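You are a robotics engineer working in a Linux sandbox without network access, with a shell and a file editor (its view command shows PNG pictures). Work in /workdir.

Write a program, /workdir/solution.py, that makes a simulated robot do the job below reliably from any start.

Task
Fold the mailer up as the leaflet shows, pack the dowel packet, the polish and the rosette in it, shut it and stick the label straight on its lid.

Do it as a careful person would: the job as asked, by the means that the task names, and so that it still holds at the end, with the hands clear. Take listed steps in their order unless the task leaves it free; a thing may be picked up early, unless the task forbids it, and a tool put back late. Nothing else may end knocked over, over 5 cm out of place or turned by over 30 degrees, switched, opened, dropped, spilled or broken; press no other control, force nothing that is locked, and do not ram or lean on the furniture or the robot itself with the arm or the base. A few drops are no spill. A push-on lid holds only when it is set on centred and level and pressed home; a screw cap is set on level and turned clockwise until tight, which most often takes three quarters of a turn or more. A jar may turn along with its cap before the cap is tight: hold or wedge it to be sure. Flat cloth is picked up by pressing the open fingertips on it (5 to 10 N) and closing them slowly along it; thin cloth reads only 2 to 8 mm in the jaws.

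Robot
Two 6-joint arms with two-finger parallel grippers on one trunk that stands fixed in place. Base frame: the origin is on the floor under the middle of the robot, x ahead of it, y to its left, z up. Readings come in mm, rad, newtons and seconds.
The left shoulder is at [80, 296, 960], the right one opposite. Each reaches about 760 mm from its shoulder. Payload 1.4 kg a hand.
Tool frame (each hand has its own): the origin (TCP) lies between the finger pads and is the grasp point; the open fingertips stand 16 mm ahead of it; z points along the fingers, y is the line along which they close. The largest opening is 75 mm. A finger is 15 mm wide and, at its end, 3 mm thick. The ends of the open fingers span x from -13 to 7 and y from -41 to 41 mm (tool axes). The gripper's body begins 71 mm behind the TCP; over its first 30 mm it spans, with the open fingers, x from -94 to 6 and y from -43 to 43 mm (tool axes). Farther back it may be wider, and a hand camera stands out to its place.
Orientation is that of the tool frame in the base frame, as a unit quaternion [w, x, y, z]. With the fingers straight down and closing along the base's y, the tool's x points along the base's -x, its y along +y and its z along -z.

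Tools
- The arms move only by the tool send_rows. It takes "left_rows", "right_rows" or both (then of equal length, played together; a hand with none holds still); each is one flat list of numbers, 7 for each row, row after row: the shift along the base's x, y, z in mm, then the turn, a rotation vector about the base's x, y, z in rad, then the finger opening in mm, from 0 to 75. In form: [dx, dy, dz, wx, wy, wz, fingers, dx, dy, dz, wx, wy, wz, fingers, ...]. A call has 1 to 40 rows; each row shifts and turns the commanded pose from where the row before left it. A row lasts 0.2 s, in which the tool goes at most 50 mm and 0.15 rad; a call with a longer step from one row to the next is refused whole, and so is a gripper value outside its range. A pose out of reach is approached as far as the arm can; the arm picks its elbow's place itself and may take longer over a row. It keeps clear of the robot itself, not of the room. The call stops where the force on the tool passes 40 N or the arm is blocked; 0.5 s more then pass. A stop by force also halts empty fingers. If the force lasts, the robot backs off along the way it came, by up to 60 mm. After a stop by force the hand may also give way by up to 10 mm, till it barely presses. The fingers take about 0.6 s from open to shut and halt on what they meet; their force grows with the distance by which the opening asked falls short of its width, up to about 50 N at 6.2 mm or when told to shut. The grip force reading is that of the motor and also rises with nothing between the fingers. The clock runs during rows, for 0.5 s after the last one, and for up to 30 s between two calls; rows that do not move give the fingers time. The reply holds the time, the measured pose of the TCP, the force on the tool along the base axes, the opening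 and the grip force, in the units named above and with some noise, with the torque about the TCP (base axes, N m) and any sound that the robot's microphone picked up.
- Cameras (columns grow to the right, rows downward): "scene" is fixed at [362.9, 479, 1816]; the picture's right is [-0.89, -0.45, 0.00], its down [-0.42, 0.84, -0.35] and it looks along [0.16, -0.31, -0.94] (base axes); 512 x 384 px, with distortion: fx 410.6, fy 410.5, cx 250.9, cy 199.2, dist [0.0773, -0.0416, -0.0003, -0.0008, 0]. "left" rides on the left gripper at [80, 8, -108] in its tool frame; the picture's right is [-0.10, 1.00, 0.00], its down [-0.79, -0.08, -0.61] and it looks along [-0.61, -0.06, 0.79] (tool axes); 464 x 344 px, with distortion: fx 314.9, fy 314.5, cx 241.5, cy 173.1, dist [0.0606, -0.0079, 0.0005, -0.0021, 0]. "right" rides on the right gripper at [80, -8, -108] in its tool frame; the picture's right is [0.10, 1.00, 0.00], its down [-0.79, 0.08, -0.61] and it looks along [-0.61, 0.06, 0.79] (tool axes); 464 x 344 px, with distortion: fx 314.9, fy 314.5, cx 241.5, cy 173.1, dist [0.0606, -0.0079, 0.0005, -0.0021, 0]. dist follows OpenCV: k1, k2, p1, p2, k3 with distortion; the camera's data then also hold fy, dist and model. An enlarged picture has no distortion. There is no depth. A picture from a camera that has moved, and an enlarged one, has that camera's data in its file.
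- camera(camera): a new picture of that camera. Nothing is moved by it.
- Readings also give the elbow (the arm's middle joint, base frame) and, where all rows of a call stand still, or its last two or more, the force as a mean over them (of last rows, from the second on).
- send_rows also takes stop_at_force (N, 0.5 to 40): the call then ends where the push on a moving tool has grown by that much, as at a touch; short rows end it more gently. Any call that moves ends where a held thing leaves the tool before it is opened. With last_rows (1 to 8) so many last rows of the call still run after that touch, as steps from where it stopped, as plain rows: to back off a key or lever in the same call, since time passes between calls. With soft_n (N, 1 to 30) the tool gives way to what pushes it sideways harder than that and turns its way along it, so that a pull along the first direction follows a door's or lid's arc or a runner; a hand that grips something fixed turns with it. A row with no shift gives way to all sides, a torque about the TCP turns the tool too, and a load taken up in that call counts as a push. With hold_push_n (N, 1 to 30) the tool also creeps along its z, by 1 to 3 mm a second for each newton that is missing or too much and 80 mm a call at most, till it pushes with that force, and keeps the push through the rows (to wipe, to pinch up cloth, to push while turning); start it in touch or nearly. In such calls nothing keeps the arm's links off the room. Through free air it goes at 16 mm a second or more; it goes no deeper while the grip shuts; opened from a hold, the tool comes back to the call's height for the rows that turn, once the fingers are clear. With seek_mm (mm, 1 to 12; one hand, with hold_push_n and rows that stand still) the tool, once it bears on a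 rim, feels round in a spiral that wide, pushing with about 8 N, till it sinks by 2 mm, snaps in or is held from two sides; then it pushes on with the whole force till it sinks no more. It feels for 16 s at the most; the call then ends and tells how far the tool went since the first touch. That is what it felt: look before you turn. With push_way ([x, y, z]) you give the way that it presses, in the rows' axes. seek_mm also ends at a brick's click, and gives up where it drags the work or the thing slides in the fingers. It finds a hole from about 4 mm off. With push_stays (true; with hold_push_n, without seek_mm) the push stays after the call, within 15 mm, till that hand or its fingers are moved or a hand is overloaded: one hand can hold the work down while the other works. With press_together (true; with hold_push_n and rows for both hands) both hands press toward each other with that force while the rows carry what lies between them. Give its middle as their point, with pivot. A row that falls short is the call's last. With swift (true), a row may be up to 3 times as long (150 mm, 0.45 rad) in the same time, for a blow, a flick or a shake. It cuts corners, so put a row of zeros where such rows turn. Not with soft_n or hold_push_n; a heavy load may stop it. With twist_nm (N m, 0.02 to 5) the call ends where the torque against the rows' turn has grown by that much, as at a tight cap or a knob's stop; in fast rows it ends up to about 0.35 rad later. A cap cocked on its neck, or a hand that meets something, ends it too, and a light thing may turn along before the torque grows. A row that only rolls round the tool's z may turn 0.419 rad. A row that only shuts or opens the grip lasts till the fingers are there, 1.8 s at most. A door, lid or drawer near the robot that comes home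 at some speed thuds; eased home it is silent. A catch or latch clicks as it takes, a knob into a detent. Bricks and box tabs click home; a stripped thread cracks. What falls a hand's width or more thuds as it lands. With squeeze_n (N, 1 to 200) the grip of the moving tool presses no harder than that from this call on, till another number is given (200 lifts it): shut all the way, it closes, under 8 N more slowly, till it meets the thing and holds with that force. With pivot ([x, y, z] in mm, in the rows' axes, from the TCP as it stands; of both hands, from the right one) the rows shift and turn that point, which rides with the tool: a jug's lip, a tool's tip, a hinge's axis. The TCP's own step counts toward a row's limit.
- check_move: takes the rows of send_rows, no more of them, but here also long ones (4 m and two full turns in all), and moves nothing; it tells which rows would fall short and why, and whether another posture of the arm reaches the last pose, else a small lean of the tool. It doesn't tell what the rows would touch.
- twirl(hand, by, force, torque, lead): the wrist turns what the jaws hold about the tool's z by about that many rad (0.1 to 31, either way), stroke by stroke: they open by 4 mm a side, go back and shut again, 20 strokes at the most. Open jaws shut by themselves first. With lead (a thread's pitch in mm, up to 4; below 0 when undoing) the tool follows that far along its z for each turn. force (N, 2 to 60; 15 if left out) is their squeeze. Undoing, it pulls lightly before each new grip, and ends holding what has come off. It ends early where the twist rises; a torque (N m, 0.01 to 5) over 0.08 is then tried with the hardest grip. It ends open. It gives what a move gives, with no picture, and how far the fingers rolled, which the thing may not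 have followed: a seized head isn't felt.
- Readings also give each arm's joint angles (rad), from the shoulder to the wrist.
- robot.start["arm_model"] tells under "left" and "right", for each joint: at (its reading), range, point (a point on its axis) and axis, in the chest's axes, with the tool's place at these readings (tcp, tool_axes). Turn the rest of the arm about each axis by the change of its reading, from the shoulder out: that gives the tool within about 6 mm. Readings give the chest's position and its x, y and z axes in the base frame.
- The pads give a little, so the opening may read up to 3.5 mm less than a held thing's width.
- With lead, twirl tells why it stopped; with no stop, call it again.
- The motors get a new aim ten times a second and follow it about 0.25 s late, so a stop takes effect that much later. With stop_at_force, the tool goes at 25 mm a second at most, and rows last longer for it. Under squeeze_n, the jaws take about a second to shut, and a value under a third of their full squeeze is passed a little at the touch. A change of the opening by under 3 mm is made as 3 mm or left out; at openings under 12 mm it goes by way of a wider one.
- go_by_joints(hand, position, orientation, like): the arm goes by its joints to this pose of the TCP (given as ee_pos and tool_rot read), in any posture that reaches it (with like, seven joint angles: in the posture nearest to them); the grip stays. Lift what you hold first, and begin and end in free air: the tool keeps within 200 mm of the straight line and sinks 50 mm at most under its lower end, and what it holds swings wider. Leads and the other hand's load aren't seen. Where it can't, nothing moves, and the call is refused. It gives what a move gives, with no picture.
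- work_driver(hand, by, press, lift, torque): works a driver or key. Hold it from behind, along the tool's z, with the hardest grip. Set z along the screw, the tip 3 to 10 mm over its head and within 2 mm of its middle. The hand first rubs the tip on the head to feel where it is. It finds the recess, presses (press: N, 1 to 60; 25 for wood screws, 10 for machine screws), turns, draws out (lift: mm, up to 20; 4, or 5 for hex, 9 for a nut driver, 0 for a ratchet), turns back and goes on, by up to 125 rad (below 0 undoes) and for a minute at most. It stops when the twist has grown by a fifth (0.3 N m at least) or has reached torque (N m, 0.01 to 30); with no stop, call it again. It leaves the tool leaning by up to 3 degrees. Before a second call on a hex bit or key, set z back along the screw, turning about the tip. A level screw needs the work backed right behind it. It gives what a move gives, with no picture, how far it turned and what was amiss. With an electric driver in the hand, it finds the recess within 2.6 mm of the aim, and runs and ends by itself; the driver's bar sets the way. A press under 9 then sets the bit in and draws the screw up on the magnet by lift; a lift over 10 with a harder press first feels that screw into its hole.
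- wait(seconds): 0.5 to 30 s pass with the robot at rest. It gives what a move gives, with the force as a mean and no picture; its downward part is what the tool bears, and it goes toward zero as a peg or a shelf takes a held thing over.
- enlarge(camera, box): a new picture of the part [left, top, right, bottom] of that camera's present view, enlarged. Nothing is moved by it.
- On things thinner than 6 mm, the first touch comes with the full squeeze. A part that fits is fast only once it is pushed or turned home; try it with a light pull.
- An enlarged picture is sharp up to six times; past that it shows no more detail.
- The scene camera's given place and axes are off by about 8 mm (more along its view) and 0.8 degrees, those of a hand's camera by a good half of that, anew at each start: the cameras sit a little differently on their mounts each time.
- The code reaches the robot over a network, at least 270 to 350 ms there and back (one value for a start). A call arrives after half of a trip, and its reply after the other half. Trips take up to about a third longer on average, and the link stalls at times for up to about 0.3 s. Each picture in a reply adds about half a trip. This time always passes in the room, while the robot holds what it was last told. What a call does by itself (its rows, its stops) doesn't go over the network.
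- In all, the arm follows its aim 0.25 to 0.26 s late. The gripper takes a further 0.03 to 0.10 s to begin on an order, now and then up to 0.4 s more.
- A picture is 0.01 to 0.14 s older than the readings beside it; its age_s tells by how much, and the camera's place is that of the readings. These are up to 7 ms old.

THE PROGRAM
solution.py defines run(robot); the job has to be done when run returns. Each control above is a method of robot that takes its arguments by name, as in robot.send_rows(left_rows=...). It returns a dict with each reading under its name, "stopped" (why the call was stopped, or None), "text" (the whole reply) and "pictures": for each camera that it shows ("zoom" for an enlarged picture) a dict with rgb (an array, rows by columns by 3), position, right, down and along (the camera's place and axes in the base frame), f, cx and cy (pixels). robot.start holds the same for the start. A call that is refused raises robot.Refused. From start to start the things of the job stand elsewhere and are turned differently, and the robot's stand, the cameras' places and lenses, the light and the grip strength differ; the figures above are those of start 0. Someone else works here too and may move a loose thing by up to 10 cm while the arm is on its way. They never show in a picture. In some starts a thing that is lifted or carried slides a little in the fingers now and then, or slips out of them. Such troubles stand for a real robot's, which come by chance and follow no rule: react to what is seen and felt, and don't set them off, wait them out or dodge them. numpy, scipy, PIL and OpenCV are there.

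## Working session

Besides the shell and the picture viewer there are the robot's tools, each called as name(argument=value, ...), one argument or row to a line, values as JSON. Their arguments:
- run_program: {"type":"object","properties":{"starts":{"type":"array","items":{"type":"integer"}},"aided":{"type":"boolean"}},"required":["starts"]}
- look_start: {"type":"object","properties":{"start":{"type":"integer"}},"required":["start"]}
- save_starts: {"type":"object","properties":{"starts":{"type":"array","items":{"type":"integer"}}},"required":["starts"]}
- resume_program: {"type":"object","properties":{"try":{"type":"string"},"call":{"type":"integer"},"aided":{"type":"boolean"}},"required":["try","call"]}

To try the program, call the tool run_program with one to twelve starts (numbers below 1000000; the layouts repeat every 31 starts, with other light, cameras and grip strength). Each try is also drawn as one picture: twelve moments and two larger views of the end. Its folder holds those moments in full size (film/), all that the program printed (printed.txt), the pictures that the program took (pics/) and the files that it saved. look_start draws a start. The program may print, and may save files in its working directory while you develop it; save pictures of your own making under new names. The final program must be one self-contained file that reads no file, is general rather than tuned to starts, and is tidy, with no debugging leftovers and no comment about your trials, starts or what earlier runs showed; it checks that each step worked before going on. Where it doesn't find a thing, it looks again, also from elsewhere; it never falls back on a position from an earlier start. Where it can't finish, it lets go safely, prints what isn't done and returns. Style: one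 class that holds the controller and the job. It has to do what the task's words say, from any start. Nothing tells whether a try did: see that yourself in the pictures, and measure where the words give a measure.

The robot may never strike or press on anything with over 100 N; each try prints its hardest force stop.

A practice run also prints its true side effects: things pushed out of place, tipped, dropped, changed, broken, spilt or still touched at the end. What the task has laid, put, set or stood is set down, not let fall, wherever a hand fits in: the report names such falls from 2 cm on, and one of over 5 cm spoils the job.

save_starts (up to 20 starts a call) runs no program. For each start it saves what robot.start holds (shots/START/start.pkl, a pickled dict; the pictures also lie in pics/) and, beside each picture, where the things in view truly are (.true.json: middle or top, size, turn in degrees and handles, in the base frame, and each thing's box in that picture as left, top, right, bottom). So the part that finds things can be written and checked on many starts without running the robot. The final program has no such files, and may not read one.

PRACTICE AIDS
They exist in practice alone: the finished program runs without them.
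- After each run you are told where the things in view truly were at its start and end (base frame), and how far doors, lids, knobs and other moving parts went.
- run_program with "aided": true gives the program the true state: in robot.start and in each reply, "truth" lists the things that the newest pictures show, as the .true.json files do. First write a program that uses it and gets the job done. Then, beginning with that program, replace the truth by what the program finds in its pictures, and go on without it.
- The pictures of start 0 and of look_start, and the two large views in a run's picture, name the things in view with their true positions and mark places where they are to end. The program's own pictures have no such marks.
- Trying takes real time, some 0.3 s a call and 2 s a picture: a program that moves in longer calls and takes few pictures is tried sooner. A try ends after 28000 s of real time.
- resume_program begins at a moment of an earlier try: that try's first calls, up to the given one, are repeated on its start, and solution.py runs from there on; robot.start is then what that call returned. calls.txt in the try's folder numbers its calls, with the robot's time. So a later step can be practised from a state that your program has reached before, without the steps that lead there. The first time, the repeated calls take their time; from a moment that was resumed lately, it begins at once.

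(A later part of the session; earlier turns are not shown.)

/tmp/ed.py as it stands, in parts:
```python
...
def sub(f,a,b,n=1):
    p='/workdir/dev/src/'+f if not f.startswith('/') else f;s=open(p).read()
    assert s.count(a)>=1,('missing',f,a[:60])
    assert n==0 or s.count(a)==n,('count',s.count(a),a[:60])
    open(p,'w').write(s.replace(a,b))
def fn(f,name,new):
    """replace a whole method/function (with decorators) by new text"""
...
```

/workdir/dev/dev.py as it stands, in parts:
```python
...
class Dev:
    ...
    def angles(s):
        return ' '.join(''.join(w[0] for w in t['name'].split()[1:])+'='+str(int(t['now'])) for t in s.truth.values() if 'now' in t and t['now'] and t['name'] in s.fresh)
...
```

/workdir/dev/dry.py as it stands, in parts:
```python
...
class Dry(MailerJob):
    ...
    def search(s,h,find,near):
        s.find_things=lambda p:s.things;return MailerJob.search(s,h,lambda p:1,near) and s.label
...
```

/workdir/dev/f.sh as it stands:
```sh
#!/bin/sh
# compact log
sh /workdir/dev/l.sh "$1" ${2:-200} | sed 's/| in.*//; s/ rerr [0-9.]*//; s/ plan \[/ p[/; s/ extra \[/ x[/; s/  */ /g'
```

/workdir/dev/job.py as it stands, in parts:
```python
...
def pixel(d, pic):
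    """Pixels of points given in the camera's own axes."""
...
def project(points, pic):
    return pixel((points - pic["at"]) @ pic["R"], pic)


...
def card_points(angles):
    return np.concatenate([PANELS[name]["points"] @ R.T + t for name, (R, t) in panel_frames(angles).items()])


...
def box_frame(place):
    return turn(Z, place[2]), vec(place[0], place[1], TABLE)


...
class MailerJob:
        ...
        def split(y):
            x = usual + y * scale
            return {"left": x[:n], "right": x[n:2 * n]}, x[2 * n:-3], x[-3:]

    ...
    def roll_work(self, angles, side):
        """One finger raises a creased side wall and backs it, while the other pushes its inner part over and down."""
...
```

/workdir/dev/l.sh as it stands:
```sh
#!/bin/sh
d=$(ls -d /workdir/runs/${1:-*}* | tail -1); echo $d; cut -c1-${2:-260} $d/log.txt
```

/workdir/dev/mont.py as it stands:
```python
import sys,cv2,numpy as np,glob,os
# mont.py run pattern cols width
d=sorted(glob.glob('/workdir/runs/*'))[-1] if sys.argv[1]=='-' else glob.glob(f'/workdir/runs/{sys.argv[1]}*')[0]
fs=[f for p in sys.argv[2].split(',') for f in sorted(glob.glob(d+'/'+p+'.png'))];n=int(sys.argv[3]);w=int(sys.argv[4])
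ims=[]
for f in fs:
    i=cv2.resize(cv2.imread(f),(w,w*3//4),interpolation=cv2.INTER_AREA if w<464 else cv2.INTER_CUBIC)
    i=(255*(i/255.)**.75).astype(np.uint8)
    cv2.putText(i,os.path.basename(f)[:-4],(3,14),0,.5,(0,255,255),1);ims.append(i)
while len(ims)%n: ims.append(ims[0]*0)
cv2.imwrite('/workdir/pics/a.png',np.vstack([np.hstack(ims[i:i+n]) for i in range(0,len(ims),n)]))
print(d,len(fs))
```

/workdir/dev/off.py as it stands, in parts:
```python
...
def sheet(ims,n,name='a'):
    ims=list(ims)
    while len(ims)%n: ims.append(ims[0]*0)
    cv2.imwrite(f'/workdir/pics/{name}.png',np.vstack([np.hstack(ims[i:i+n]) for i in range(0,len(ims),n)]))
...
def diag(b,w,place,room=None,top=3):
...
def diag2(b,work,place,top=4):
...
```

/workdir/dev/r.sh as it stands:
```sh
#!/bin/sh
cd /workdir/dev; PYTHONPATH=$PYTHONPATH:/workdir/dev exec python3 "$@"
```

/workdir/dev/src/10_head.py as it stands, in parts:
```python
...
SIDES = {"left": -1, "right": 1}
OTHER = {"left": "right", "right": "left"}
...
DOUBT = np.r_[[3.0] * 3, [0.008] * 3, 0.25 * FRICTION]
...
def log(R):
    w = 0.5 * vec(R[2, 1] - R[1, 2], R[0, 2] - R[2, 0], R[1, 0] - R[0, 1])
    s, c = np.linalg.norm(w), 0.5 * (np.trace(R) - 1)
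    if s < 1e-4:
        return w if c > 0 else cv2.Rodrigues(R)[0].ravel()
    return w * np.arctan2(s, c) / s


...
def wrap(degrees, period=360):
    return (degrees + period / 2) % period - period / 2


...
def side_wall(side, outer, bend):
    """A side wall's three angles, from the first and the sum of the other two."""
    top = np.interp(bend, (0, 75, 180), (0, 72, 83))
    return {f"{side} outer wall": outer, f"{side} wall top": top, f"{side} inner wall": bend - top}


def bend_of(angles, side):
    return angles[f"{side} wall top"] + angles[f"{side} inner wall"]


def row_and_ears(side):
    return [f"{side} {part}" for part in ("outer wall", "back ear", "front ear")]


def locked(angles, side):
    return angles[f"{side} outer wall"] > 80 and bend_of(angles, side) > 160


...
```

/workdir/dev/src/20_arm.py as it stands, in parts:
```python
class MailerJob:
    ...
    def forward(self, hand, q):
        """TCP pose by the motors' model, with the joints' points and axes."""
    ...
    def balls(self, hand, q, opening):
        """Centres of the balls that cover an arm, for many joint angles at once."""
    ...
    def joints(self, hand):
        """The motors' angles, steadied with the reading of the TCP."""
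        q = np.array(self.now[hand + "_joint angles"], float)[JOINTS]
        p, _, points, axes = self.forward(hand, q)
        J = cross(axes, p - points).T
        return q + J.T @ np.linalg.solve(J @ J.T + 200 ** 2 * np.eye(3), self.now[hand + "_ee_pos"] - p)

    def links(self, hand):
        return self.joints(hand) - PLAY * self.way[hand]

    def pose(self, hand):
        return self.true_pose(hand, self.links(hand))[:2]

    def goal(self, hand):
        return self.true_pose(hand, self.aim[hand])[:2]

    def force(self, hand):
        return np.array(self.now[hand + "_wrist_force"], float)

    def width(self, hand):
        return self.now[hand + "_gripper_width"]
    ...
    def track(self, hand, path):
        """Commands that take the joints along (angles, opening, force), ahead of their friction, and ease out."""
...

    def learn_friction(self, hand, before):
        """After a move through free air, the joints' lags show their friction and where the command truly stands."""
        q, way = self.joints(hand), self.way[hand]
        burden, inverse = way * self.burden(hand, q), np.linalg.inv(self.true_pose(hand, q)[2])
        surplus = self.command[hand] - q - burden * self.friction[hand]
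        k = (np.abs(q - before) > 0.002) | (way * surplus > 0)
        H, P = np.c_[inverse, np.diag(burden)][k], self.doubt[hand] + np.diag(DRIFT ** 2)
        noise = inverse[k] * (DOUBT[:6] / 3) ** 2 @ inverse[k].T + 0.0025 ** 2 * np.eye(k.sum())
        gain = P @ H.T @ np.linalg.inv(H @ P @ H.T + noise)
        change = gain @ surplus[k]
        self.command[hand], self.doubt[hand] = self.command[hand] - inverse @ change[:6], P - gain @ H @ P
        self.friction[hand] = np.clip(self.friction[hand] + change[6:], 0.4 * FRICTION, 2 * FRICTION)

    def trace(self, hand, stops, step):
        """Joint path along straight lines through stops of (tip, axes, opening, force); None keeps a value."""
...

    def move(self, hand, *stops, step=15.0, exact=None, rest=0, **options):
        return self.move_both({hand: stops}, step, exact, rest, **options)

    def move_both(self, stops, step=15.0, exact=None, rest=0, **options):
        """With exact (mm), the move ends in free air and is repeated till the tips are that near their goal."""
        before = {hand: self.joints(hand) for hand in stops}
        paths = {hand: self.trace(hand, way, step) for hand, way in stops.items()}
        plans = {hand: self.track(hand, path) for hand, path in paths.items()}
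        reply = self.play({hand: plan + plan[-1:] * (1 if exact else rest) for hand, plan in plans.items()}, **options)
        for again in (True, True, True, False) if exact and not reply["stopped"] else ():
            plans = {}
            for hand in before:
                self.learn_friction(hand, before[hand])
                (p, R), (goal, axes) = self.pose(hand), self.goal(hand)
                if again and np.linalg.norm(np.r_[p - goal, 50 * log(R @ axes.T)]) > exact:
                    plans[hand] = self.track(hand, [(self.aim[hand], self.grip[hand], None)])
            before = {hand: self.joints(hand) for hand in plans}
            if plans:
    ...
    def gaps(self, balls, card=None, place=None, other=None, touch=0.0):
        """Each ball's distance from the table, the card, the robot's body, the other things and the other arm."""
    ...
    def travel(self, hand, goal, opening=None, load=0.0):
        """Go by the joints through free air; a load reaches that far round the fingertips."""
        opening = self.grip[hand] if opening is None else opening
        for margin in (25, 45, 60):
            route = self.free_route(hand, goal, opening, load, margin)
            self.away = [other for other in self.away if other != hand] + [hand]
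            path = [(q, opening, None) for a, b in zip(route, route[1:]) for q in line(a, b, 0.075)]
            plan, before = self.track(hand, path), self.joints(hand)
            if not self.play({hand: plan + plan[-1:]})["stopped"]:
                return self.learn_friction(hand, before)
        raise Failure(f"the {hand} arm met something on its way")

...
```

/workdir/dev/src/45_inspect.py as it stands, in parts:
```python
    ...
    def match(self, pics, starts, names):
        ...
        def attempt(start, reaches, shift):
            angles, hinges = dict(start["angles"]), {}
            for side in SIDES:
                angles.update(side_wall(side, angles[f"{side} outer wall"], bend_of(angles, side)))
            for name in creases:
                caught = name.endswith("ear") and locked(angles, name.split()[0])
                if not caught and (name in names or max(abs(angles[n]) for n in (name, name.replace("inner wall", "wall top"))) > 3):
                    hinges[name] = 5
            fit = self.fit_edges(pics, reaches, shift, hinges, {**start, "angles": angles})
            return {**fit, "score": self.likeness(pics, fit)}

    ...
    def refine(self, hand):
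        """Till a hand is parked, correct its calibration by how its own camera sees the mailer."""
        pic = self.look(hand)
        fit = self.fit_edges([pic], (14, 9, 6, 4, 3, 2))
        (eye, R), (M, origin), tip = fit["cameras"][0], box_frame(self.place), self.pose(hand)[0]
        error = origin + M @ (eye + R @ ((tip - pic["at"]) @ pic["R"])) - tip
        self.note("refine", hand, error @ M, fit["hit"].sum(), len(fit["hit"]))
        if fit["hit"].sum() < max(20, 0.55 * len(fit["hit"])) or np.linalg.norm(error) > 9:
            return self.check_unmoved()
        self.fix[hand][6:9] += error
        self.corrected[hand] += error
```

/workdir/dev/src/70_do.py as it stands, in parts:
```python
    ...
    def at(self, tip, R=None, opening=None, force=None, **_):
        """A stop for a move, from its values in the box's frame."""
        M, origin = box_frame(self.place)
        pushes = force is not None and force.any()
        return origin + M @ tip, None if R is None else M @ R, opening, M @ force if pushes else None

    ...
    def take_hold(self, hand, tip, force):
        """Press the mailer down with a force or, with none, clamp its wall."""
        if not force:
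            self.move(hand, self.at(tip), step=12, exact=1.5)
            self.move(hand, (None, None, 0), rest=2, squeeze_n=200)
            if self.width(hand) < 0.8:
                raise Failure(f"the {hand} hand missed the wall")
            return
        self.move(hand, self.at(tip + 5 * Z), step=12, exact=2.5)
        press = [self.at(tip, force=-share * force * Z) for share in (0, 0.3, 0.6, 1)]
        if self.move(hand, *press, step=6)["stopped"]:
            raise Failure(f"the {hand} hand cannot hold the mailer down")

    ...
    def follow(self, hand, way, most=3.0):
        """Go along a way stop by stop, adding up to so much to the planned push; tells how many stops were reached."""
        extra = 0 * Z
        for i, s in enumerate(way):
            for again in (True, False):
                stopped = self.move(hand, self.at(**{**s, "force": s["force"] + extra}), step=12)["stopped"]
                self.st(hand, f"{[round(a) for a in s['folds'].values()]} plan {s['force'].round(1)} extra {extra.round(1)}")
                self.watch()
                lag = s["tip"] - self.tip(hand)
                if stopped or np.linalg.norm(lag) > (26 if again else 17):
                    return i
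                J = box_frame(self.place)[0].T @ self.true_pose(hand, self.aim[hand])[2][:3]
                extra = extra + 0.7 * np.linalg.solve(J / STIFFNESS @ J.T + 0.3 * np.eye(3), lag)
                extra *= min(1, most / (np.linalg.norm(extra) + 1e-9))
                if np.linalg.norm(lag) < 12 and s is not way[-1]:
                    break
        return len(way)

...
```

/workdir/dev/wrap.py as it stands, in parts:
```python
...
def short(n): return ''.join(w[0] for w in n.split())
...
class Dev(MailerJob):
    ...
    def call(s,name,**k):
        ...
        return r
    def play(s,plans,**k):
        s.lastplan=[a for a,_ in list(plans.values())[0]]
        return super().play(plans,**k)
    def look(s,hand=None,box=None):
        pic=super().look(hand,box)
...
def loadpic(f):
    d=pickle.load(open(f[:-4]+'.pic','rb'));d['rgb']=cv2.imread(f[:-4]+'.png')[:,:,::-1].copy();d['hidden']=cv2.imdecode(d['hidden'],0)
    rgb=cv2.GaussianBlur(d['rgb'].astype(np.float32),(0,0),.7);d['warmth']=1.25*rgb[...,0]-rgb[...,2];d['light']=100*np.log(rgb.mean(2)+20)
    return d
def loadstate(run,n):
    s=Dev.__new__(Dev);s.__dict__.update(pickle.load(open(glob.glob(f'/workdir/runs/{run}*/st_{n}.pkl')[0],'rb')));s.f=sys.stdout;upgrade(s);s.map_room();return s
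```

resume_program(
  try="069_start20",
  call=886,
  aided=true,
)

```text
start 20: the program ran to its end; ended at 2787 s after 64 calls; force stops 0; side effects: none; picture: runs/072_start20/film.png
truly, at the start (base frame, mm): mailer middle [453.0, 93.0, 741.0], turned -108.0 degrees; dowel packet middle [427.0, -198.0, 750.0], turned 113.0 degrees; mailer inside top [456.0, 92.0, 743.0], turned -108.0 degrees; polish middle [323.0, -365.0, 749.0], turned -75.0 degrees; rosette middle [418.0, -281.0, 749.0], turned 3.0 degrees; label middle [587.0, -159.0, 815.0], turned -59.0 degrees; mailer right front ear middle [346.0, 10.0, 741.0], turned to -0.0 degrees (shut 90.0, open 0.0); mailer front wall middle [378.0, 117.0, 741.0], turned to 0.0 degrees (shut 90.0, open 0.0); mailer right outer wall middle [416.0, -21.0, 741.0], turned to -0.0 degrees (shut 90.0, open 0.0); mailer right wall top middle [407.0, -49.0, 741.0], turned to -0.0 degrees (shut 90.0, open 0.0); mailer right inner wall middle [398.0, -77.0, 741.0], turned to 0.0 degrees (shut 90.0, open 0.0); mailer left front ear middle [413.0, 224.0, 741.0], turned to -0.0 degrees (shut 90.0, open 0.0); mailer right back ear middle [492.0, -37.0, 741.0], turned to 0.0 degrees (shut 90.0, open 0.0); mailer back wall middle [527.0, 70.0, 741.0], turned to -0.0 degrees (shut 90.0, open 0.0); mailer left outer wall middle [489.0, 208.0, 741.0], turned to -0.0 degrees (shut 90.0, open 0.0); label feeder middle [624.0, -137.0, 777.0], turned -59.0 degrees
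truly, at the end (base frame, mm): mailer middle [538.0, 84.0, 741.0], turned -104.0 degrees; dowel packet middle [427.0, -198.0, 750.0], turned 113.0 degrees; mailer inside top [541.0, 83.0, 743.0], turned -104.0 degrees; polish middle [323.0, -365.0, 749.0], turned -75.0 degrees; rosette middle [418.0, -281.0, 749.0], turned 3.0 degrees; label middle [587.0, -159.0, 815.0], turned -59.0 degrees; hinge packet middle [455.0, 485.0, 749.0], turned -98.0 degrees; glide packet middle [500.0, 390.0, 750.0], turned -86.0 degrees
truly, parts that move: mailer right front ear turns from 90 (shut) to 0 (open) degrees: -0 at the start, -0 to 94.1 on the way, 94 at the end; mailer front wall turns from 90 (shut) to 0 (open) degrees: 0 at the start, 0 to 90.6 on the way, 90.5 at the end; mailer right outer wall turns from 90 (shut) to 0 (open) degrees: -0 at the start, -0 to 85.1 on the way, 43.9 at the end; mailer right wall top turns from 90 (shut) to 0 (open) degrees: -0 at the start, -0 to 58.7 on the way, 58.6 at the end; mailer right inner wall turns from 90 (shut) to 0 (open) degrees: 0 at the start, 0 to 4.6 on the way, 4.6 at the end; mailer left front ear turns from 90 (shut) to 0 (open) degrees: -0 at the start, -0 to 89.4 on the way, 89.4 at the end; mailer right back ear turns from 90 (shut) to 0 (open) degrees: 0 at the start, 0 to 89 on the way, 89 at the end; mailer back wall turns from 90 (shut) to 0 (open) degrees: -0 at the start, -0 to 88.7 on the way, 88.7 at the end
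```

```bash
cd /workdir/dev; sh f.sh 072 | tail -50; python3 mont.py 072 'p*' 5 384
```

```text
[905] rfe=94 fw=88 row=84 rwt=58 riw=4 lfe=89 bw=88 low=89 lwt=86 liw=92 
[906] STOPPED stopped in row 5 (right hand): the arm was blocked (hand on something outside); the commanded pose is now the measured one
[906] [88] p[-1.7 0. 0.1] x[ 1.1 -0.3 1.8] r tipM [74.1, -26.8, 66.7] err [0.0, 0.0, 0.0] F [1.7, -0.1, 0.2] g 72.2
[907] rfe=94 fw=88 row=84 rwt=58 riw=4 lfe=89 bw=88 low=89 lwt=86 liw=92 
[911] MARK done t 2646.8
[915] match 1 82.4 318.4 []
[915] seen [508.9, 122.1, -134.0] fw=87 bw=91 l=9 lfe=84 rfe=96 lbe=84 rbe=91 low=90 row=46 lwt=83 rwt=59 liw=101 riw=2 | true (([512.0, 125.0, 743.0], -133.0), ([509.0, 127.0, 741.0], -133.0)) 1.6
[915] MARK roll the right outer wall t 2654.1
[915] fold roll the right outer wall None
[916] best 51.0 1 40
[916] target [553.9, 92.1, -111.5] ('right', 4, array([ 553.85812534, 92.12437918, -111.52456384]))
[919] refine right [0.8, -0.2, -1.7] 67.4 118
[924] taken r tipM [27.4, -52.3, 38.0] err [-2.6, -0.7, 2.0] F [-0.1, 1.0, 3.8] g 2.5
[925] slid r tipM [29.6, -51.9, 37.8] err [-0.4, -0.3, 1.8] F [2.8, -2.9, 0.7] g 2.5
[930] match 1 81.7 311.2 []
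[930] seen [553.3, 89.8, -111.9] fw=89 bw=91 l=9 lfe=84 rfe=95 lbe=84 rbe=90 low=99 row=42 lwt=83 rwt=64 liw=102 riw=3 | true (([557.0, 93.0, 743.0], -111.0), ([553.0, 95.0, 741.0], -111.0)) 1.2
[930] MARK relocated t 2710.0
[930] fold roll the right outer wall -6.1
[930] plan right (4.5, -12, 0, -35, 1) -6.1 [-23.6, 12.6, 8.0] [0.3, 0.7, -0.7] [-0.9, 0.4, -0.0] 0.0 15.0
[932] refine left [0.5, -0.7, -0.5] 4.1 54
[933] unmoved? 94.2 227 [9.1, -4.6, 1.1]
[933] FAILURE the mailer has been moved ['fold_once', 'carry_out', 'refine', 'check_unmoved']
[935] match 1 77.9 313.2 []
[935] seen [566.0, 89.8, -119.7] fw=89 bw=90 l=10 lfe=84 rfe=96 lbe=84 rbe=90 low=90 row=44 lwt=82 rwt=61 liw=89 riw=3 | true (([570.0, 93.0, 743.0], -119.0), ([566.0, 95.0, 741.0], -119.0)) 2.1
[935] fold roll the right outer wall -22.4
[936] best 51.1 1 40
[936] target [536.0, 74.8, -104.7] ('right', 3, array([ 535.97843961, 74.83652787, -104.70536523]))
[939] refine right [1.6, -0.7, -1.8] 68.6 129
[940] unmoved? 199.7 269 [-0.1, -0.0, -0.0]
[945] taken r tipM [31.0, -48.6, 36.1] err [1.0, 3.0, 0.1] F [0.1, 0.9, 2.3] g 2.5
[946] slid r tipM [29.4, -51.7, 36.3] err [-0.6, -0.0, 0.3] F [-2.7, 1.2, 1.2] g 2.5
[950] match 1 82.2 312.4 []
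[950] seen [537.3, 79.1, -104.4] fw=89 bw=90 l=10 lfe=84 rfe=96 lbe=84 rbe=90 low=90 row=42 lwt=82 rwt=64 liw=89 riw=3 | true (([541.0, 83.0, 743.0], -104.0), ([538.0, 84.0, 741.0], -104.0)) 0.7
[950] MARK relocated t 2786.0
[950] fold roll the right outer wall -4.2
[950] Traceback (most recent call last):
 File "/workdir/dev/wrap.py", line 84, in go_on
 s.persist(step);s.mark('STEP '+name)
 ~~~~~~~~~^^^^^^
 File "/workdir/dev/job.py", line 2409, in persist
 if not step():
 ~~~~^^
 File "/workdir/dev/job.py", line 2278, in fold_once
 self.begin(name)
 ~~~~~~~~~~^^^^^^
 File "/workdir/dev/wrap.py", line 89, in begin
 if s.tries[name]>getattr(s,'most',9): raise TimeoutError('tries '+name)
 ^^^^^^^^^^^^^^^^^^^^^^^^^^^^^^^^^
TimeoutError: tries roll the right outer wall

/workdir/runs/072_start20 22
```

```bash
cd /workdir/dev; sh f.sh 072 | head -22; ls ../runs/072_start20/*.png
```

```text
/workdir/runs/072_start20
[886] fold roll the right outer wall -11.7
[886] plan right (4.5, -24, 0, -25, 1) -11.7 [-23.6, 12.6, 8.0] [0.3, 0.7, -0.7] [-0.9, 0.4, -0.0] 0.0 15.0
[888] refine left [-0.1, -1.2, -2.0] 121.0 193
[890] hold l tipM [-27.2, 6.0, 3.4] err [-3.5, -6.6, -4.6] F [0.2, -1.5, 18.6] g 0.0
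[893] refine right [0.9, -0.2, 0.6] 77.9 184
[894] unmoved? 191.0 227 [-0.9, 0.2, 0.2]
[896] [25] p[ 0. -0. -0.1] x[0. 0. 0.] r tipM [108.2, -24.8, 37.8] err [1.4, -0.8, -1.0] F [1.7, -0.1, 0.6] g 71.9
[897] rfe=94 fw=88 row=30 rwt=58 riw=4 lfe=89 rbe=79 bw=88 low=89 liw=92 
[898] [41] p[-0.2 0. 0.3] x[-0.4 0.2 -0.3] r tipM [99.4, -24.0, 48.3] err [-0.4, -0.0, -3.4] F [-0.2, 0.5, -1.2] g 71.9
[899] rfe=94 fw=88 row=39 rwt=58 riw=4 lfe=89 rbe=82 bw=88 low=89 liw=92 
[900] [57] p[-0.7 0. 0.4] x[ 1.1 -0.3 1.3] r tipM [92.4, -24.7, 56.7] err [0.5, -0.7, -2.8] F [0.5, 0.3, -1.5] g 72.2
[901] rfe=94 fw=88 row=54 rwt=58 riw=4 lfe=89 bw=88 low=89 lwt=86 liw=92 
[902] [72] p[-1.2 0. 0.4] x[ 1.9 -0.5 2.1] r tipM [85.0, -24.5, 61.2] err [1.9, -0.5, -3.2] F [1.3, 0.3, -1.7] g 72.2
[903] rfe=94 fw=88 row=67 rwt=58 riw=4 lfe=89 bw=88 low=89 lwt=86 liw=92 
[904] [88] p[-1.7 0. 0.1] x[ 1.8 -0.6 2.3] r tipM [75.0, -25.1, 66.1] err [1.9, -1.1, -0.9] F [2.9, -0.2, -0.2] g 72.2
[905] rfe=94 fw=88 row=84 rwt=58 riw=4 lfe=89 bw=88 low=89 lwt=86 liw=92 
[906] STOPPED stopped in row 5 (right hand): the arm was blocked (hand on something outside); the commanded pose is now the measured one
[906] [88] p[-1.7 0. 0.1] x[ 1.1 -0.3 1.8] r tipM [74.1, -26.8, 66.7] err [0.0, 0.0, 0.0] F [1.7, -0.1, 0.2] g 72.2
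[907] rfe=94 fw=88 row=84 rwt=58 riw=4 lfe=89 bw=88 low=89 lwt=86 liw=92 
[911] MARK done t 2646.8
[915] match 1 82.4 318.4 []
../runs/072_start20/film.png
../runs/072_start20/p0888l.png
../runs/072_start20/p0893r.png
../runs/072_start20/p0894s.png
../runs/072_start20/p0897s.png
../runs/072_start20/p0899s.png
../runs/072_start20/p0901s.png
../runs/072_start20/p0903s.png
../runs/072_start20/p0905s.png
../runs/072_start20/p0907s.png
../runs/072_start20/p0913s.png
../runs/072_start20/p0914s.png
../runs/072_start20/p0915s.png
../runs/072_start20/p0916s.png
../runs/072_start20/p0919r.png
../runs/072_start20/p0930s.png
../runs/072_start20/p0932l.png
../runs/072_start20/p0933s.png
../runs/072_start20/p0935s.png
../runs/072_start20/p0936s.png
../runs/072_start20/p0939r.png
../runs/072_start20/p0940s.png
../runs/072_start20/p0950s.png
```

View /workdir/pics/a.png

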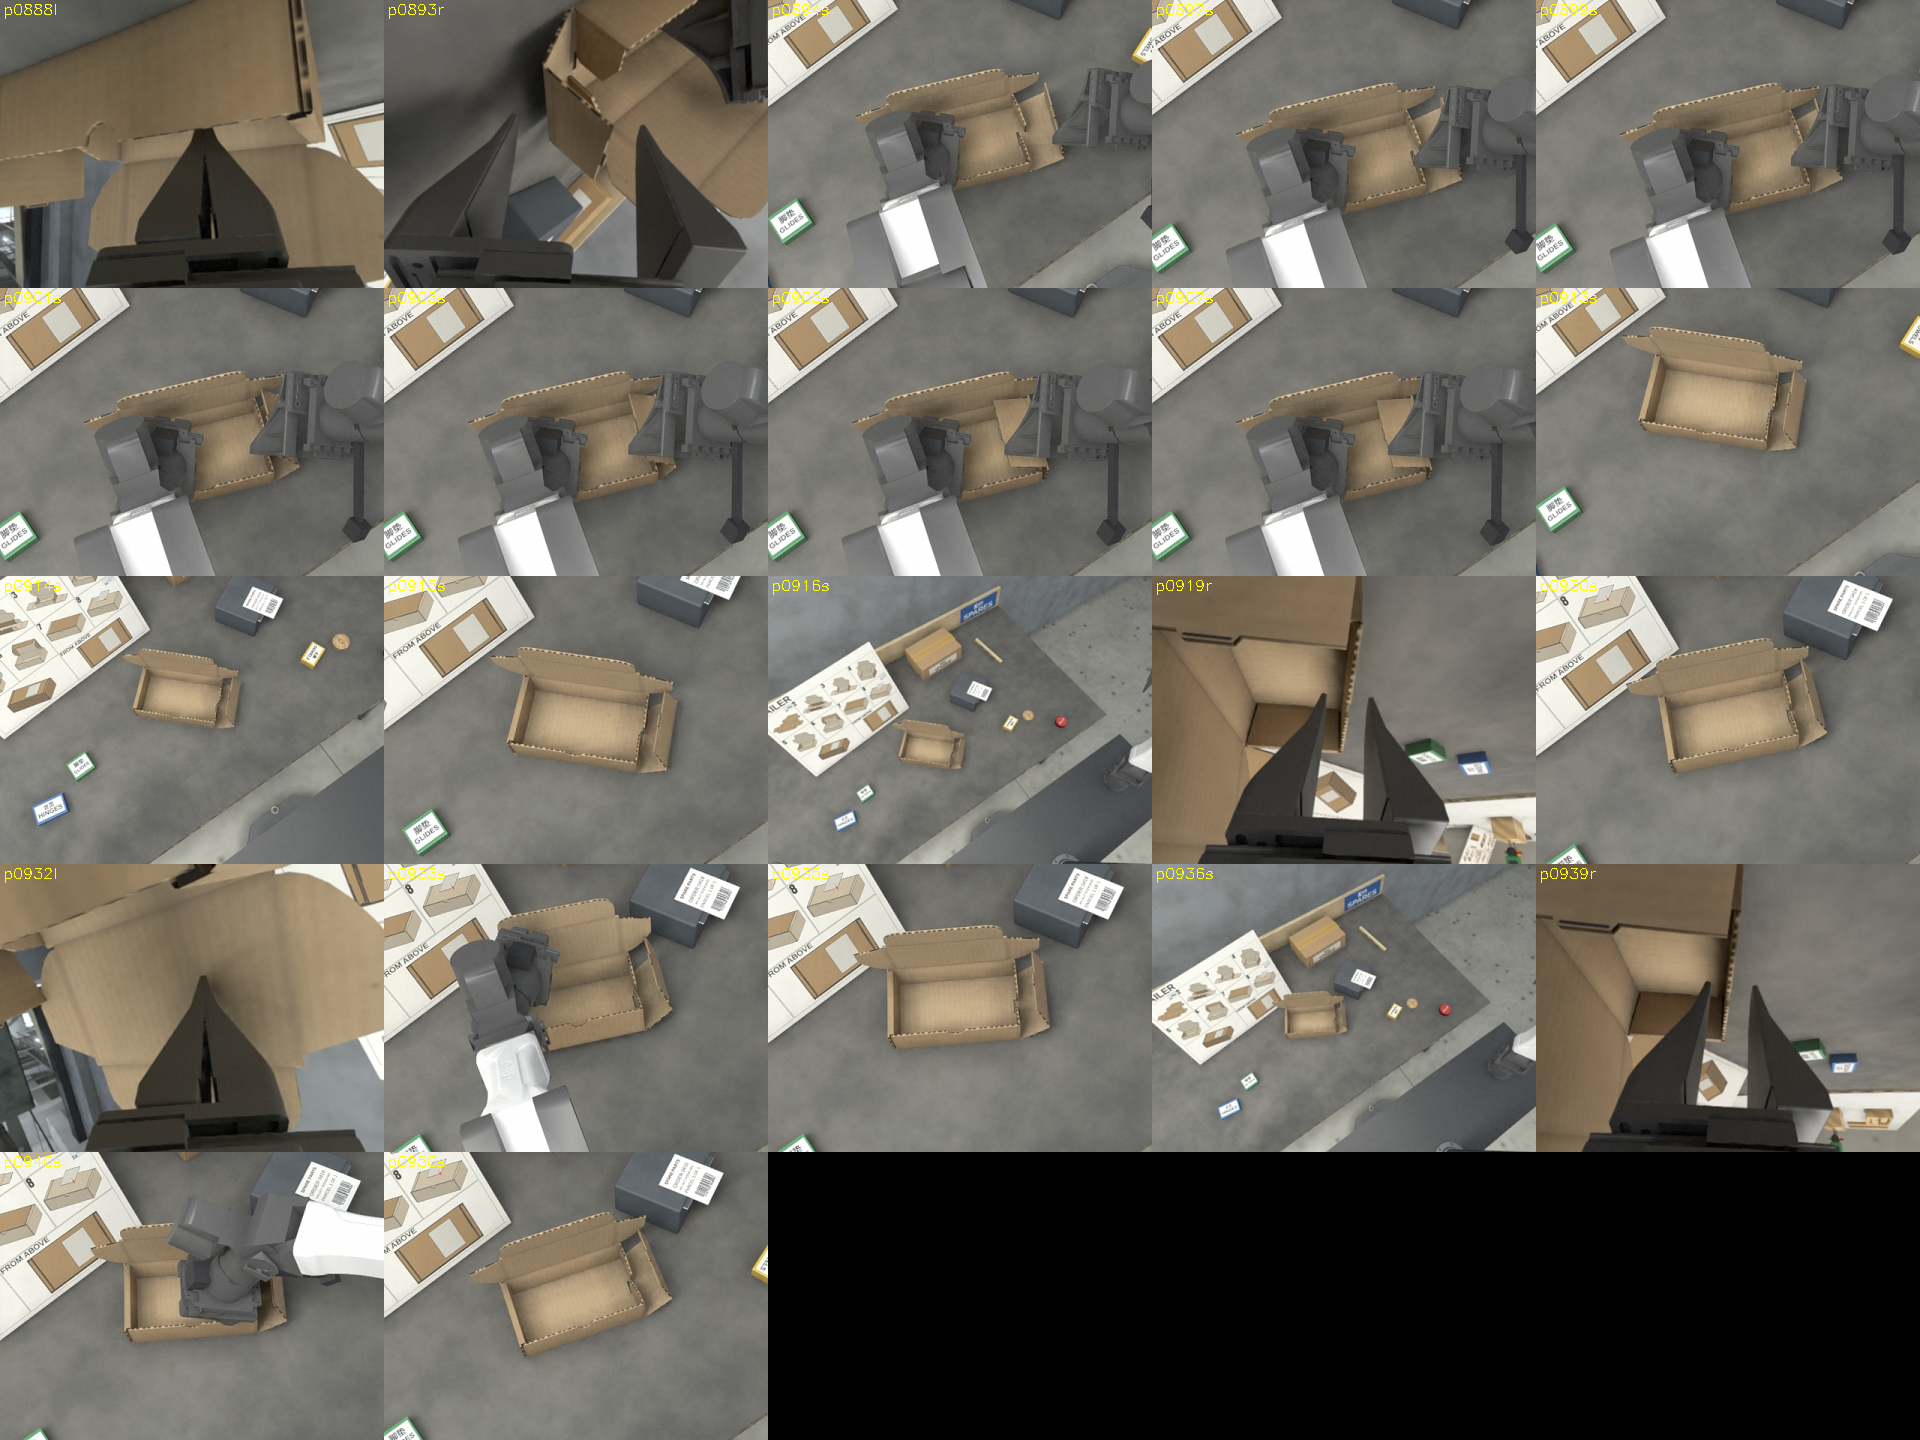

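```bash
cd /workdir/dev; cat > /tmp/x.py <<'EOF'
from off import *
b=loadstate('072',930)
ims=[]
for n in ('p0933s','p0894s'):
    p=loadpic(f'/workdir/runs/072_start20/{n}.png');M,o=box_frame(p['place'])
    tip,R,w,q=p['poses']['left'];print(n,p['place'],(tip-o)@M,(M.T@R).T.round(2),q.round(2))
    im=cv2.resize(p['rgb'][:,:,::-1],None,fx=1.8,fy=1.8,interpolation=cv2.INTER_CUBIC).copy()
    B=b.balls('left',q,w)
    g=b.gaps(B,cKDTree(card_points(p['angles'])),p['place']);print(g.round())
    for c,r in zip(B,RADII):
        d=(c-p['at'])@p['R'];cv2.circle(im,tuple((1.8*pixel(d,p)).astype(int).tolist()),int(1.8*p['f']*r/d[2]),(0,255,0),1)
    for u in project(card_points(p['angles'])@M.T+o,p)[::3]: cv2.circle(im,tuple((1.8*u).astype(int).tolist()),1,(0,0,255),-1)
    ims.append(im)
sheet(ims,2)
EOF
./r.sh /tmp/x.py; sed -n '907,912p;930,933p' ../runs/072_start20/calls.txt | cut -c1-200
```

```text
p0933s [ 553.31081835   89.81786004 -111.88066779] [-36.64586097  64.28783003 104.09411397] [[-0.29 -0.36 -0.89]
 [-0.9   0.42  0.12]
 [ 0.33  0.83 -0.44]] [ 0.21  0.79  1.64 -0.3   1.08 -0.3 ]
[  9.  10.  -0.   1.   3.   5.  -3.  -7. -10.  -5.  10.   2.  -2.  -9.
  -7. -13.  23.  12.   5.  -5.  -2.  -1.  49.  37.  25.  23.  31.  20.
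   8.   8.  21.  13.   9.  16.  28. 140.  68.  68.  48.  17. 105. 159.
 195. 236. 211. 178. 158. 148. 279. 236.]
p0894s [ 453.31295187  131.02828336 -110.58133886] [-27.03119931   5.94316419   3.37066074] [[-0.28 -0.66 -0.7 ]
 [-0.92  0.4  -0.01]
 [ 0.28  0.64 -0.71]] [ 0.2   0.62  2.2  -0.33  1.18 -0.31]
[  3.   3.  11.  11.  21.  22.  23.  25.  36.  30.   8.  13.  27.  24.
  40.  33.   5.  10.  37.  35.  26.  17.  18.  15.  15.  14.  40.  42.
  43.  39.  45.  35.  24.  14.  48. 131.  40.  40.  47.  14.  22. 162.
 151. 156. 135. 126. 135. 155. 300. 246.]
907 2630.2 s enlarge
908 2633.5 s send_rows
909 2642.4 s send_rows
910 2643.8 s send_rows
911 2646.8 s send_rows
912 2654.1 s send_rows
930 2710.4 s enlarge
931 2723.2 s send_rows
932 2723.6 s camera
933 2724.1 s enlarge
```

View /workdir/pics/a.png

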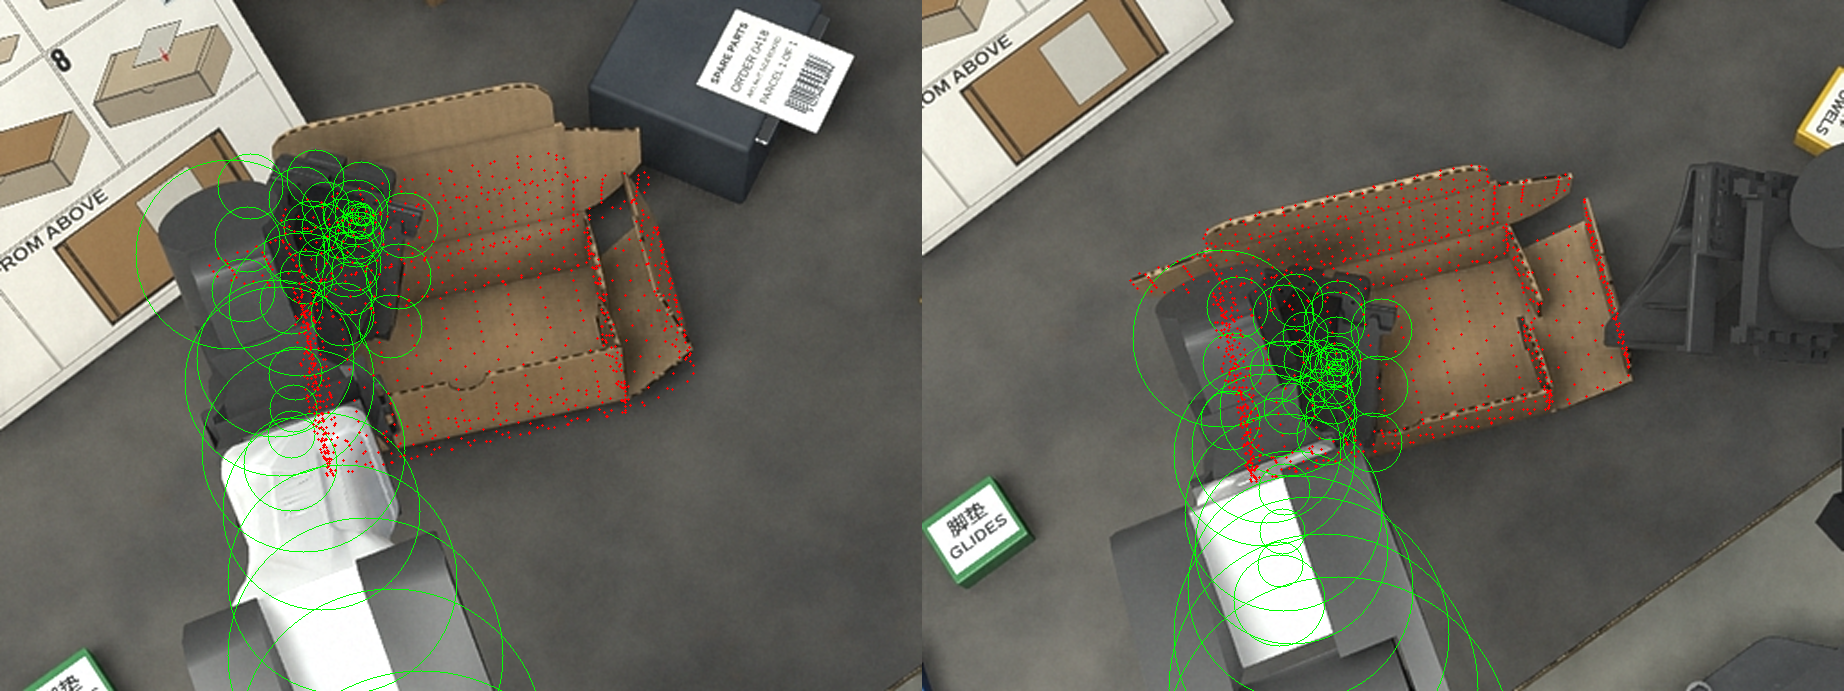

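```bash
cd /workdir/dev; cat > /tmp/x.py <<'EOF'
from off import *
for n in ('p0894s','p0905s','p0907s','p0913s'):
    p=loadpic(f'/workdir/runs/072_start20/{n}.png');M,o=box_frame(p['place'])
    tip,R,w,q=p['poses']['left'];print(n,((tip-o)@M).round(1),np.degrees(q).round(2))
for n in (911,915,930):
    b=loadstate('072',n)
    for h in SIDES: print(n,h,np.degrees(b.command[h]-b.joints(h)).round(2),np.degrees(b.friction[h]).round(2),b.force(h),(b.pose(h)[0]-b.goal(h)[0]).round(1))
EOF
./r.sh /tmp/x.py; grep -h "STOPPED" ../runs/0[4-7]*/log.txt | sed 's/^\[[0-9]*\] //; s/row [0-9]*//' | cut -c1-170 | sort | uniq -c | sort -rn | head; ls ../runs/072_start20 | grep -v "^p0\|^st_"
```

```text
p0894s [-27.    5.9   3.4] [ 11.66  35.69 125.95 -19.13  67.69 -17.91]
p0905s [-27.    6.    3.4] [ 11.67  35.7  125.94 -19.13  67.69 -17.91]
p0907s [-25.4  10.4   7.5] [ 11.66  35.53 125.86 -20.04  67.02 -17.57]
p0913s [-300.1 -307.7  285. ] [-42.49   5.33  84.07  76.94  99.88  18.7 ]
911 left [-0.61 -4.37  8.57 16.61  3.15 -3.13] [0.44 1.23 1.06 0.73 1.03 0.76] [ 0.6 -1.1 -1.5] [ 84.5 -30.7  66. ]
911 right [-0.38  0.89 -0.82  0.81 -0.69 -0.78] [0.4  1.13 0.92 0.97 0.68 0.78] [ 0.   0.7 -0.9] [-0.3  0.7 -1. ]
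915 left [-17.47   5.3    4.1    3.73  -7.21  -8.38] [0.72 0.58 0.49 1.23 0.74 0.8 ] [ 0.3  0.8 -0.4] [ 88.1 -22.3  63. ]
915 right [-0.33  0.86 -0.65  0.77 -0.65 -0.79] [0.4  1.13 0.92 0.97 0.68 0.78] [-0.2  1.4 -1.8] [-0.2  0.2 -0.5]
930 left [-17.2    5.73   4.92   3.61  -7.44  -8.61] [0.72 0.58 0.49 1.23 0.74 0.8 ] [0.2 0.5 0.8] [ 87.9 -19.7  69.1]
930 right [-0.46 -0.94  1.01 -0.97 -0.68  0.55] [0.39 1.19 0.91 0.94 0.68 0.76] [ 1.1 -3.   0. ] [0.6 0.4 1.3]
      1 STOPPED stopped in  (right hand): the held thing left the tool; the commanded pose is now the measured one
      1 STOPPED stopped in  (right hand): the arm was blocked; the commanded pose is now the measured one
      1 STOPPED stopped in  (right hand): the arm was blocked (hand on something outside); the commanded pose is now the measured one
calls.txt
film
film.png
log.txt
pics
printed.txt
solution.py
```

```bash
cd /workdir/dev; cat > /tmp/e.py <<'EOF'
from ed import *
f='20_arm.py'
fn(f,'play','''
    def play(self, hand, plan, **options):
        """Send a list of (commanded joint angles, opening); tells whether the hand got to its end."""
        for first in range(0, len(plan), 40):
            commands, openings = zip((self.command[hand], None), *plan[first:first + 40])
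            poses = [self.forward(hand, command)[:2] for command in commands]
            rows = [float(value) for (p0, R0), (p1, R1), opening in zip(poses, poses[1:], openings[1:])
                    for value in (*(p1 - p0), *log(R1 @ R0.T), opening)]
            reply = self.call("send_rows", **{hand + "_rows": rows}, **options)
            self.command[hand], self.grip[hand] = commands[-1], openings[-1]
            if reply["stopped"]:
                # A stop makes both arms slack, so one that was pressing has to press again.
                other = OTHER[hand]
                command, aim = self.command[other], self.aim[other]
                self.resync(hand)
                self.resync(other)
                if np.abs(command - aim).max() > 0.07:
                    self.aim[other] = aim
                    self.play(other, [(q, self.grip[other]) for q in np.linspace(self.command[other], command, 10)[1:]])
                return False
            if short := re.search(r"out of reach.*?row (\\d+).*?short by ([\\d.]+) mm", reply["text"]):
                row = int(short[1])
                share = min(float(short[2]) / (np.linalg.norm(poses[row][0] - poses[row - 1][0]) + 0.1), 1)
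                self.resync(hand)
                self.command[hand] = commands[row] + (commands[row - 1] - commands[row]) * share
                return False
        return True

    def resync(self, hand):
        self.command[hand], self.aim[hand] = self.joints(hand), self.links(hand)
        self.doubt[hand][:6, :6] += np.diag((4 * DOUBT[:6]) ** 2)
''')
fn(f,'move_both','')
fn(f,'move','''
    def move(self, hand, *stops, step=15.0, exact=None, rest=0, **options):
        """Go through some stops; tells whether nothing stopped the hand.

        With exact (mm), the move ends in free air and is repeated till the tips are that near their goal."""
        before, plan = self.joints(hand), self.track(hand, self.trace(hand, stops, step))
        if not self.play(hand, plan + plan[-1:] * (1 if exact else rest), **options):
            return False
        for again in (True, True, True, False) if exact else ():
            self.learn_friction(hand, before)
            (p, R), (goal, axes), before = self.pose(hand), self.goal(hand), self.joints(hand)
            if not again or np.linalg.norm(np.r_[p - goal, 50 * log(R @ axes.T)]) < exact:
                break
            if not self.play(hand, self.track(hand, [(self.aim[hand], self.grip[hand], None)])):
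                return False
        return True
''')
sub(f,'''            if not self.play({hand: plan + plan[-1:]})["stopped"]:
                return self.learn_friction(hand, before)
''','''            if self.play(hand, plan + plan[-1:]):
                return self.learn_friction(hand, before, 25)
''')
sub(f,'''    def learn_friction(self, hand, before):
        """After a move through free air, the joints' lags show their friction and where the command truly stands."""
''','''    def learn_friction(self, hand, before, most=np.inf):
        """After a move through free air, the joints' lags show their friction and where the command truly stands.

        If the hand ends more than so many mm off its goal, it is the command that is in doubt."""
        if np.linalg.norm(self.pose(hand)[0] - self.goal(hand)[0]) > most:
            self.doubt[hand][:6, :6] += np.diag((10 * DOUBT[:6]) ** 2)
''')
sub(f,'''    def force(self, hand):
        return np.array(self.now[hand + "_wrist_force"], float)

''','')
f='70_do.py'
sub(f,'if self.move(hand, *press, step=6)["stopped"]:','if not self.move(hand, *press, step=6):')
sub(f,'''stopped = self.move(hand, self.at(**{**s, "force": s["force"] + extra}), step=12)["stopped"]''','''free = self.move(hand, self.at(**{**s, "force": s["force"] + extra}), step=12)''')
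sub(f,'if stopped or np.linalg.norm(lag) > (26 if again else 17):','if np.linalg.norm(lag) > (26 if free and again else 17 if free or again else 7):')
sub(f,'if np.linalg.norm(lag) < 12 and s is not way[-1]:','if np.linalg.norm(lag) < (3 if s is way[-1] or not free else 12):')
f='45_inspect.py'
sub(f,'max(20, 0.55 * len(fit["hit"]))','max(20, 0.4 * len(fit["hit"]))')
sub(f,'''                angles.update(side_wall(side, angles[f"{side} outer wall"], bend_of(angles, side)))
            for name in creases:
                caught = name.endswith("ear") and locked(angles, name.split()[0])
''','''                angles.update(side_wall(side, angles[f"{side} outer wall"], bend_of(angles, side)))
                if locked(angles, side):
                    angles.update(side_wall(side, 89, 178), **dict.fromkeys(row_and_ears(side), 89))
            for name in creases:
                caught = name.split()[0] in SIDES and "wing" not in name and locked(angles, name.split()[0])
''')
sub('10_head.py','(0, 75, 180), (0, 72, 83))','(0, 75, 180), (0, 72, 86))')
w='/workdir/dev/wrap.py'
sub(w,'''    def play(s,plans,**k):
        s.lastplan=[a for a,_ in list(plans.values())[0]]
        return super().play(plans,**k)
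''','''    def force(s,h): return np.array(s.now[h+"_wrist_force"],float)
''')
d='/workdir/dev/dry.py'
sub(d,'''    def play(s,plans,**k):
        for h,p in plans.items(): s.grip[h]=p[-1][1];s.command[h]=p[-1][0]
        s.rows+=max(map(len,plans.values()))+5
        return dict(stopped=None,text='')''','''    def play(s,h,p,**k):
        s.grip[h]=p[-1][1];s.command[h]=p[-1][0];s.rows+=len(p)+5
        return True''')
EOF
./r.sh /tmp/e.py; sh build.sh; grep -n '\["stopped"\]' src/*; ./r.sh dry.py 069:886 2>&1 | cut -c1-150 | tail -2; cat > /tmp/x.py <<'EOF'
from off import *
b=loadstate('069',886);w=b.roll_work(b.angles,'right');diag(b,w,b.place);diag2(b,w,b.place,6)
print([(c[1:],g.round(1)) for c,g in zip(w['settings'],w['gap']) if g>5])
EOF
./r.sh /tmp/x.py | cut -c1-900
```

```text
src/20_arm.py:162:            if reply["stopped"]:
 <ttl> <liotl>    plan left (0.0, 1, 0, -1) 15.0
  :l 15 <pio>  | 656s cpu 26
left 30 (8.0, -12, 7, -35, 1) gap 13.1 stop 14 ball 6 [-4.0, -5.0, -38.0, -1.0, 10.0] at [101. -31.  60.] slack 0.68 stop 0 joint 4
left 12 (8.0, -24, 7, -25, 1) gap 10.7 stop 9 ball 33 [-78.0, 40.0, -101.0, 0.0, 17.0] at [ 61.   4. 179.] slack 0.6 stop 0 joint 3
left 22 (4.5, -12, 0, -35, 1) gap 9.8 stop 0 ball 39 [84.0, 0.0, -127.0, 0.0, 26.0] at [ 184. -182.  106.] slack 0.59 stop 0 joint 4
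  holds for right 1 of 23
right 30 (8.0, -12, 7, -35, 1) gap 13.1 stop 14 ball 6 [-4.0, -5.0, -38.0, -1.0, 10.0] at [101. -31.  60.] slack 0.6 stop 0 joint 2
right 12 (8.0, -24, 7, -25, 1) gap 10.7 stop 9 ball 33 [-78.0, 40.0, -101.0, 0.0, 17.0] at [ 61.   4. 179.] slack 0.62 stop 0 joint 2
right 22 (4.5, -12, 0, -35, 1) gap 9.8 stop 0 ball 39 [84.0, 0.0, -127.0, 0.0, 26.0] at [ 184. -182.  106.] slack 0.48 stop 0 joint 2
  holds for left 7 of 23
left (4.5, -12, 0, -35, 1) apart -86.9 holder ball 45 worker stop,ball (np.int64(7), np.int64(42)) press 3.7 3.7 [-55.   3.   7.] [-0.19  0.58 -0.79]
left (8.0, -12, 7, -35, 1) apart -87.1 holder ball 45 worker stop,ball (np.int64(6), np.int64(42)) press 3.7 3.7 [-55.   3.   7.] [-0.19  0.58 -0.79]
left (3.5, 0, 0, -35, 1) apart -76.0 holder ball 45 worker stop,ball (np.int64(7), np.int64(42)) press 3.3 3.3 [-55.   3.   7.] [-0.19  0.58 -0.79]
left (4.5, -24, 0, -25, 1) apart -77.2 holder ball 46 worker stop,ball (np.int64(1), np.int64(44)) press 4.1 4.1 [-55.   3.   7.] [-0.19  0.58 -0.79]
left (8.0, -24, 7, -25, 1) apart -65.7 holder ball 46 worker stop,ball (np.int64(1), np.int64(43)) press 4.1 4.1 [-55.   3.   7.] [-0.19  0.58 -0.79]
left (7.0, 0, 7, -35, 1) apart -79.6 holder ball 45 worker stop,ball (np.int64(2), np.int64(43)) press 3.3 3.3 [-55.   3.   7.] [-0.19  0.58 -0.79]
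right (4.5, -12, 0, -35, 1) apart 7.0 holder ball 41 worker stop,ball (np.int64(14), np.int64(40)) press 4.0 3.7 [-24.  13.   8.] [ 0.29  0.66 -0.7 ]
right (8.0, -12, 7, -35, 1) apart 7.0 holder ball 41 worker stop,ball (np.int64(14), np.int64(40)) press 4.0 3.7 [-24.  13.   8.] [ 0.29  0.66 -0.7 ]
right (3.5, 0, 0, -35, 1) apart 8.9 holder ball 30 worker stop,ball (np.int64(14), np.int64(29)) press 3.6 3.3 [-24.  13.   8.] [ 0.29  0.66 -0.7 ]
right (4.5, -24, 0, -25, 1) apart 9.6 holder ball 30 worker stop,ball (np.int64(14), np.int64(29)) press 4.4 4.1 [-24.  13.   8.] [ 0.29  0.66 -0.7 ]
right (8.0, -24, 7, -25, 1) apart 9.6 holder ball 30 worker stop,ball (np.int64(14), np.int64(29)) press 4.4 4.1 [-24.  13.   8.] [ 0.29  0.66 -0.7 ]
right (7.0, 0, 7, -35, 1) apart 8.9 holder ball 30 worker stop,ball (np.int64(14), np.int64(29)) press 3.6 3.3 [-24.  13.   8.] [ 0.29  0.66 -0.7 ]
[((-24, 0, -5, 1), np.float64(7.0)), ((-24, 0, -15, 1), np.float64(7.0)), ((-24, 0, -25, 1), np.float64(6.4)), ((-24, 7, -5, 1), np.float64(7.0)), ((-24, 7, -15, 1), np.float64(7.0)), ((-24, 7, -25, 1), np.float64(6.4)), ((-12, 0, -5, 1), np.float64(6.9)), ((-12, 0, -15, 1), np.float64(7.0)), ((-12, 0, -25, 1), np.float64(7.0)), ((-12, 0, -35, 1), np.float64(7.0)), ((-12, 7, -5, 1), np.float64(7.0)), ((-12, 7, -15, 1), np.float64(7.0)), ((-12, 7, -25, 1), np.float64(7.0)), ((-12, 7, -35, 1), np.float64(7.0)), ((0, 0, -5, -1), np.float64(7.0)), ((0, 0, -15, 1), np.float64(5.9)), ((0, 0, -25, 1), np.float64(7.0)), ((0, 0, -35, 1), np.float64(7.0)), ((0, 7, -5, -1), np.float64(7.0)), ((0, 7, -15, 1), np.float64(6.0)), ((0, 7, -25, 1), np.float64(7.0)), ((0, 7, -35, 1), np.float64(7.0)), ((12, 0, -5, -1), np.float64(7.0)), ((12, 0, -15, -1), np.float64(7.0)), ((12, 0, -25, 1), np.float64(6.1
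```

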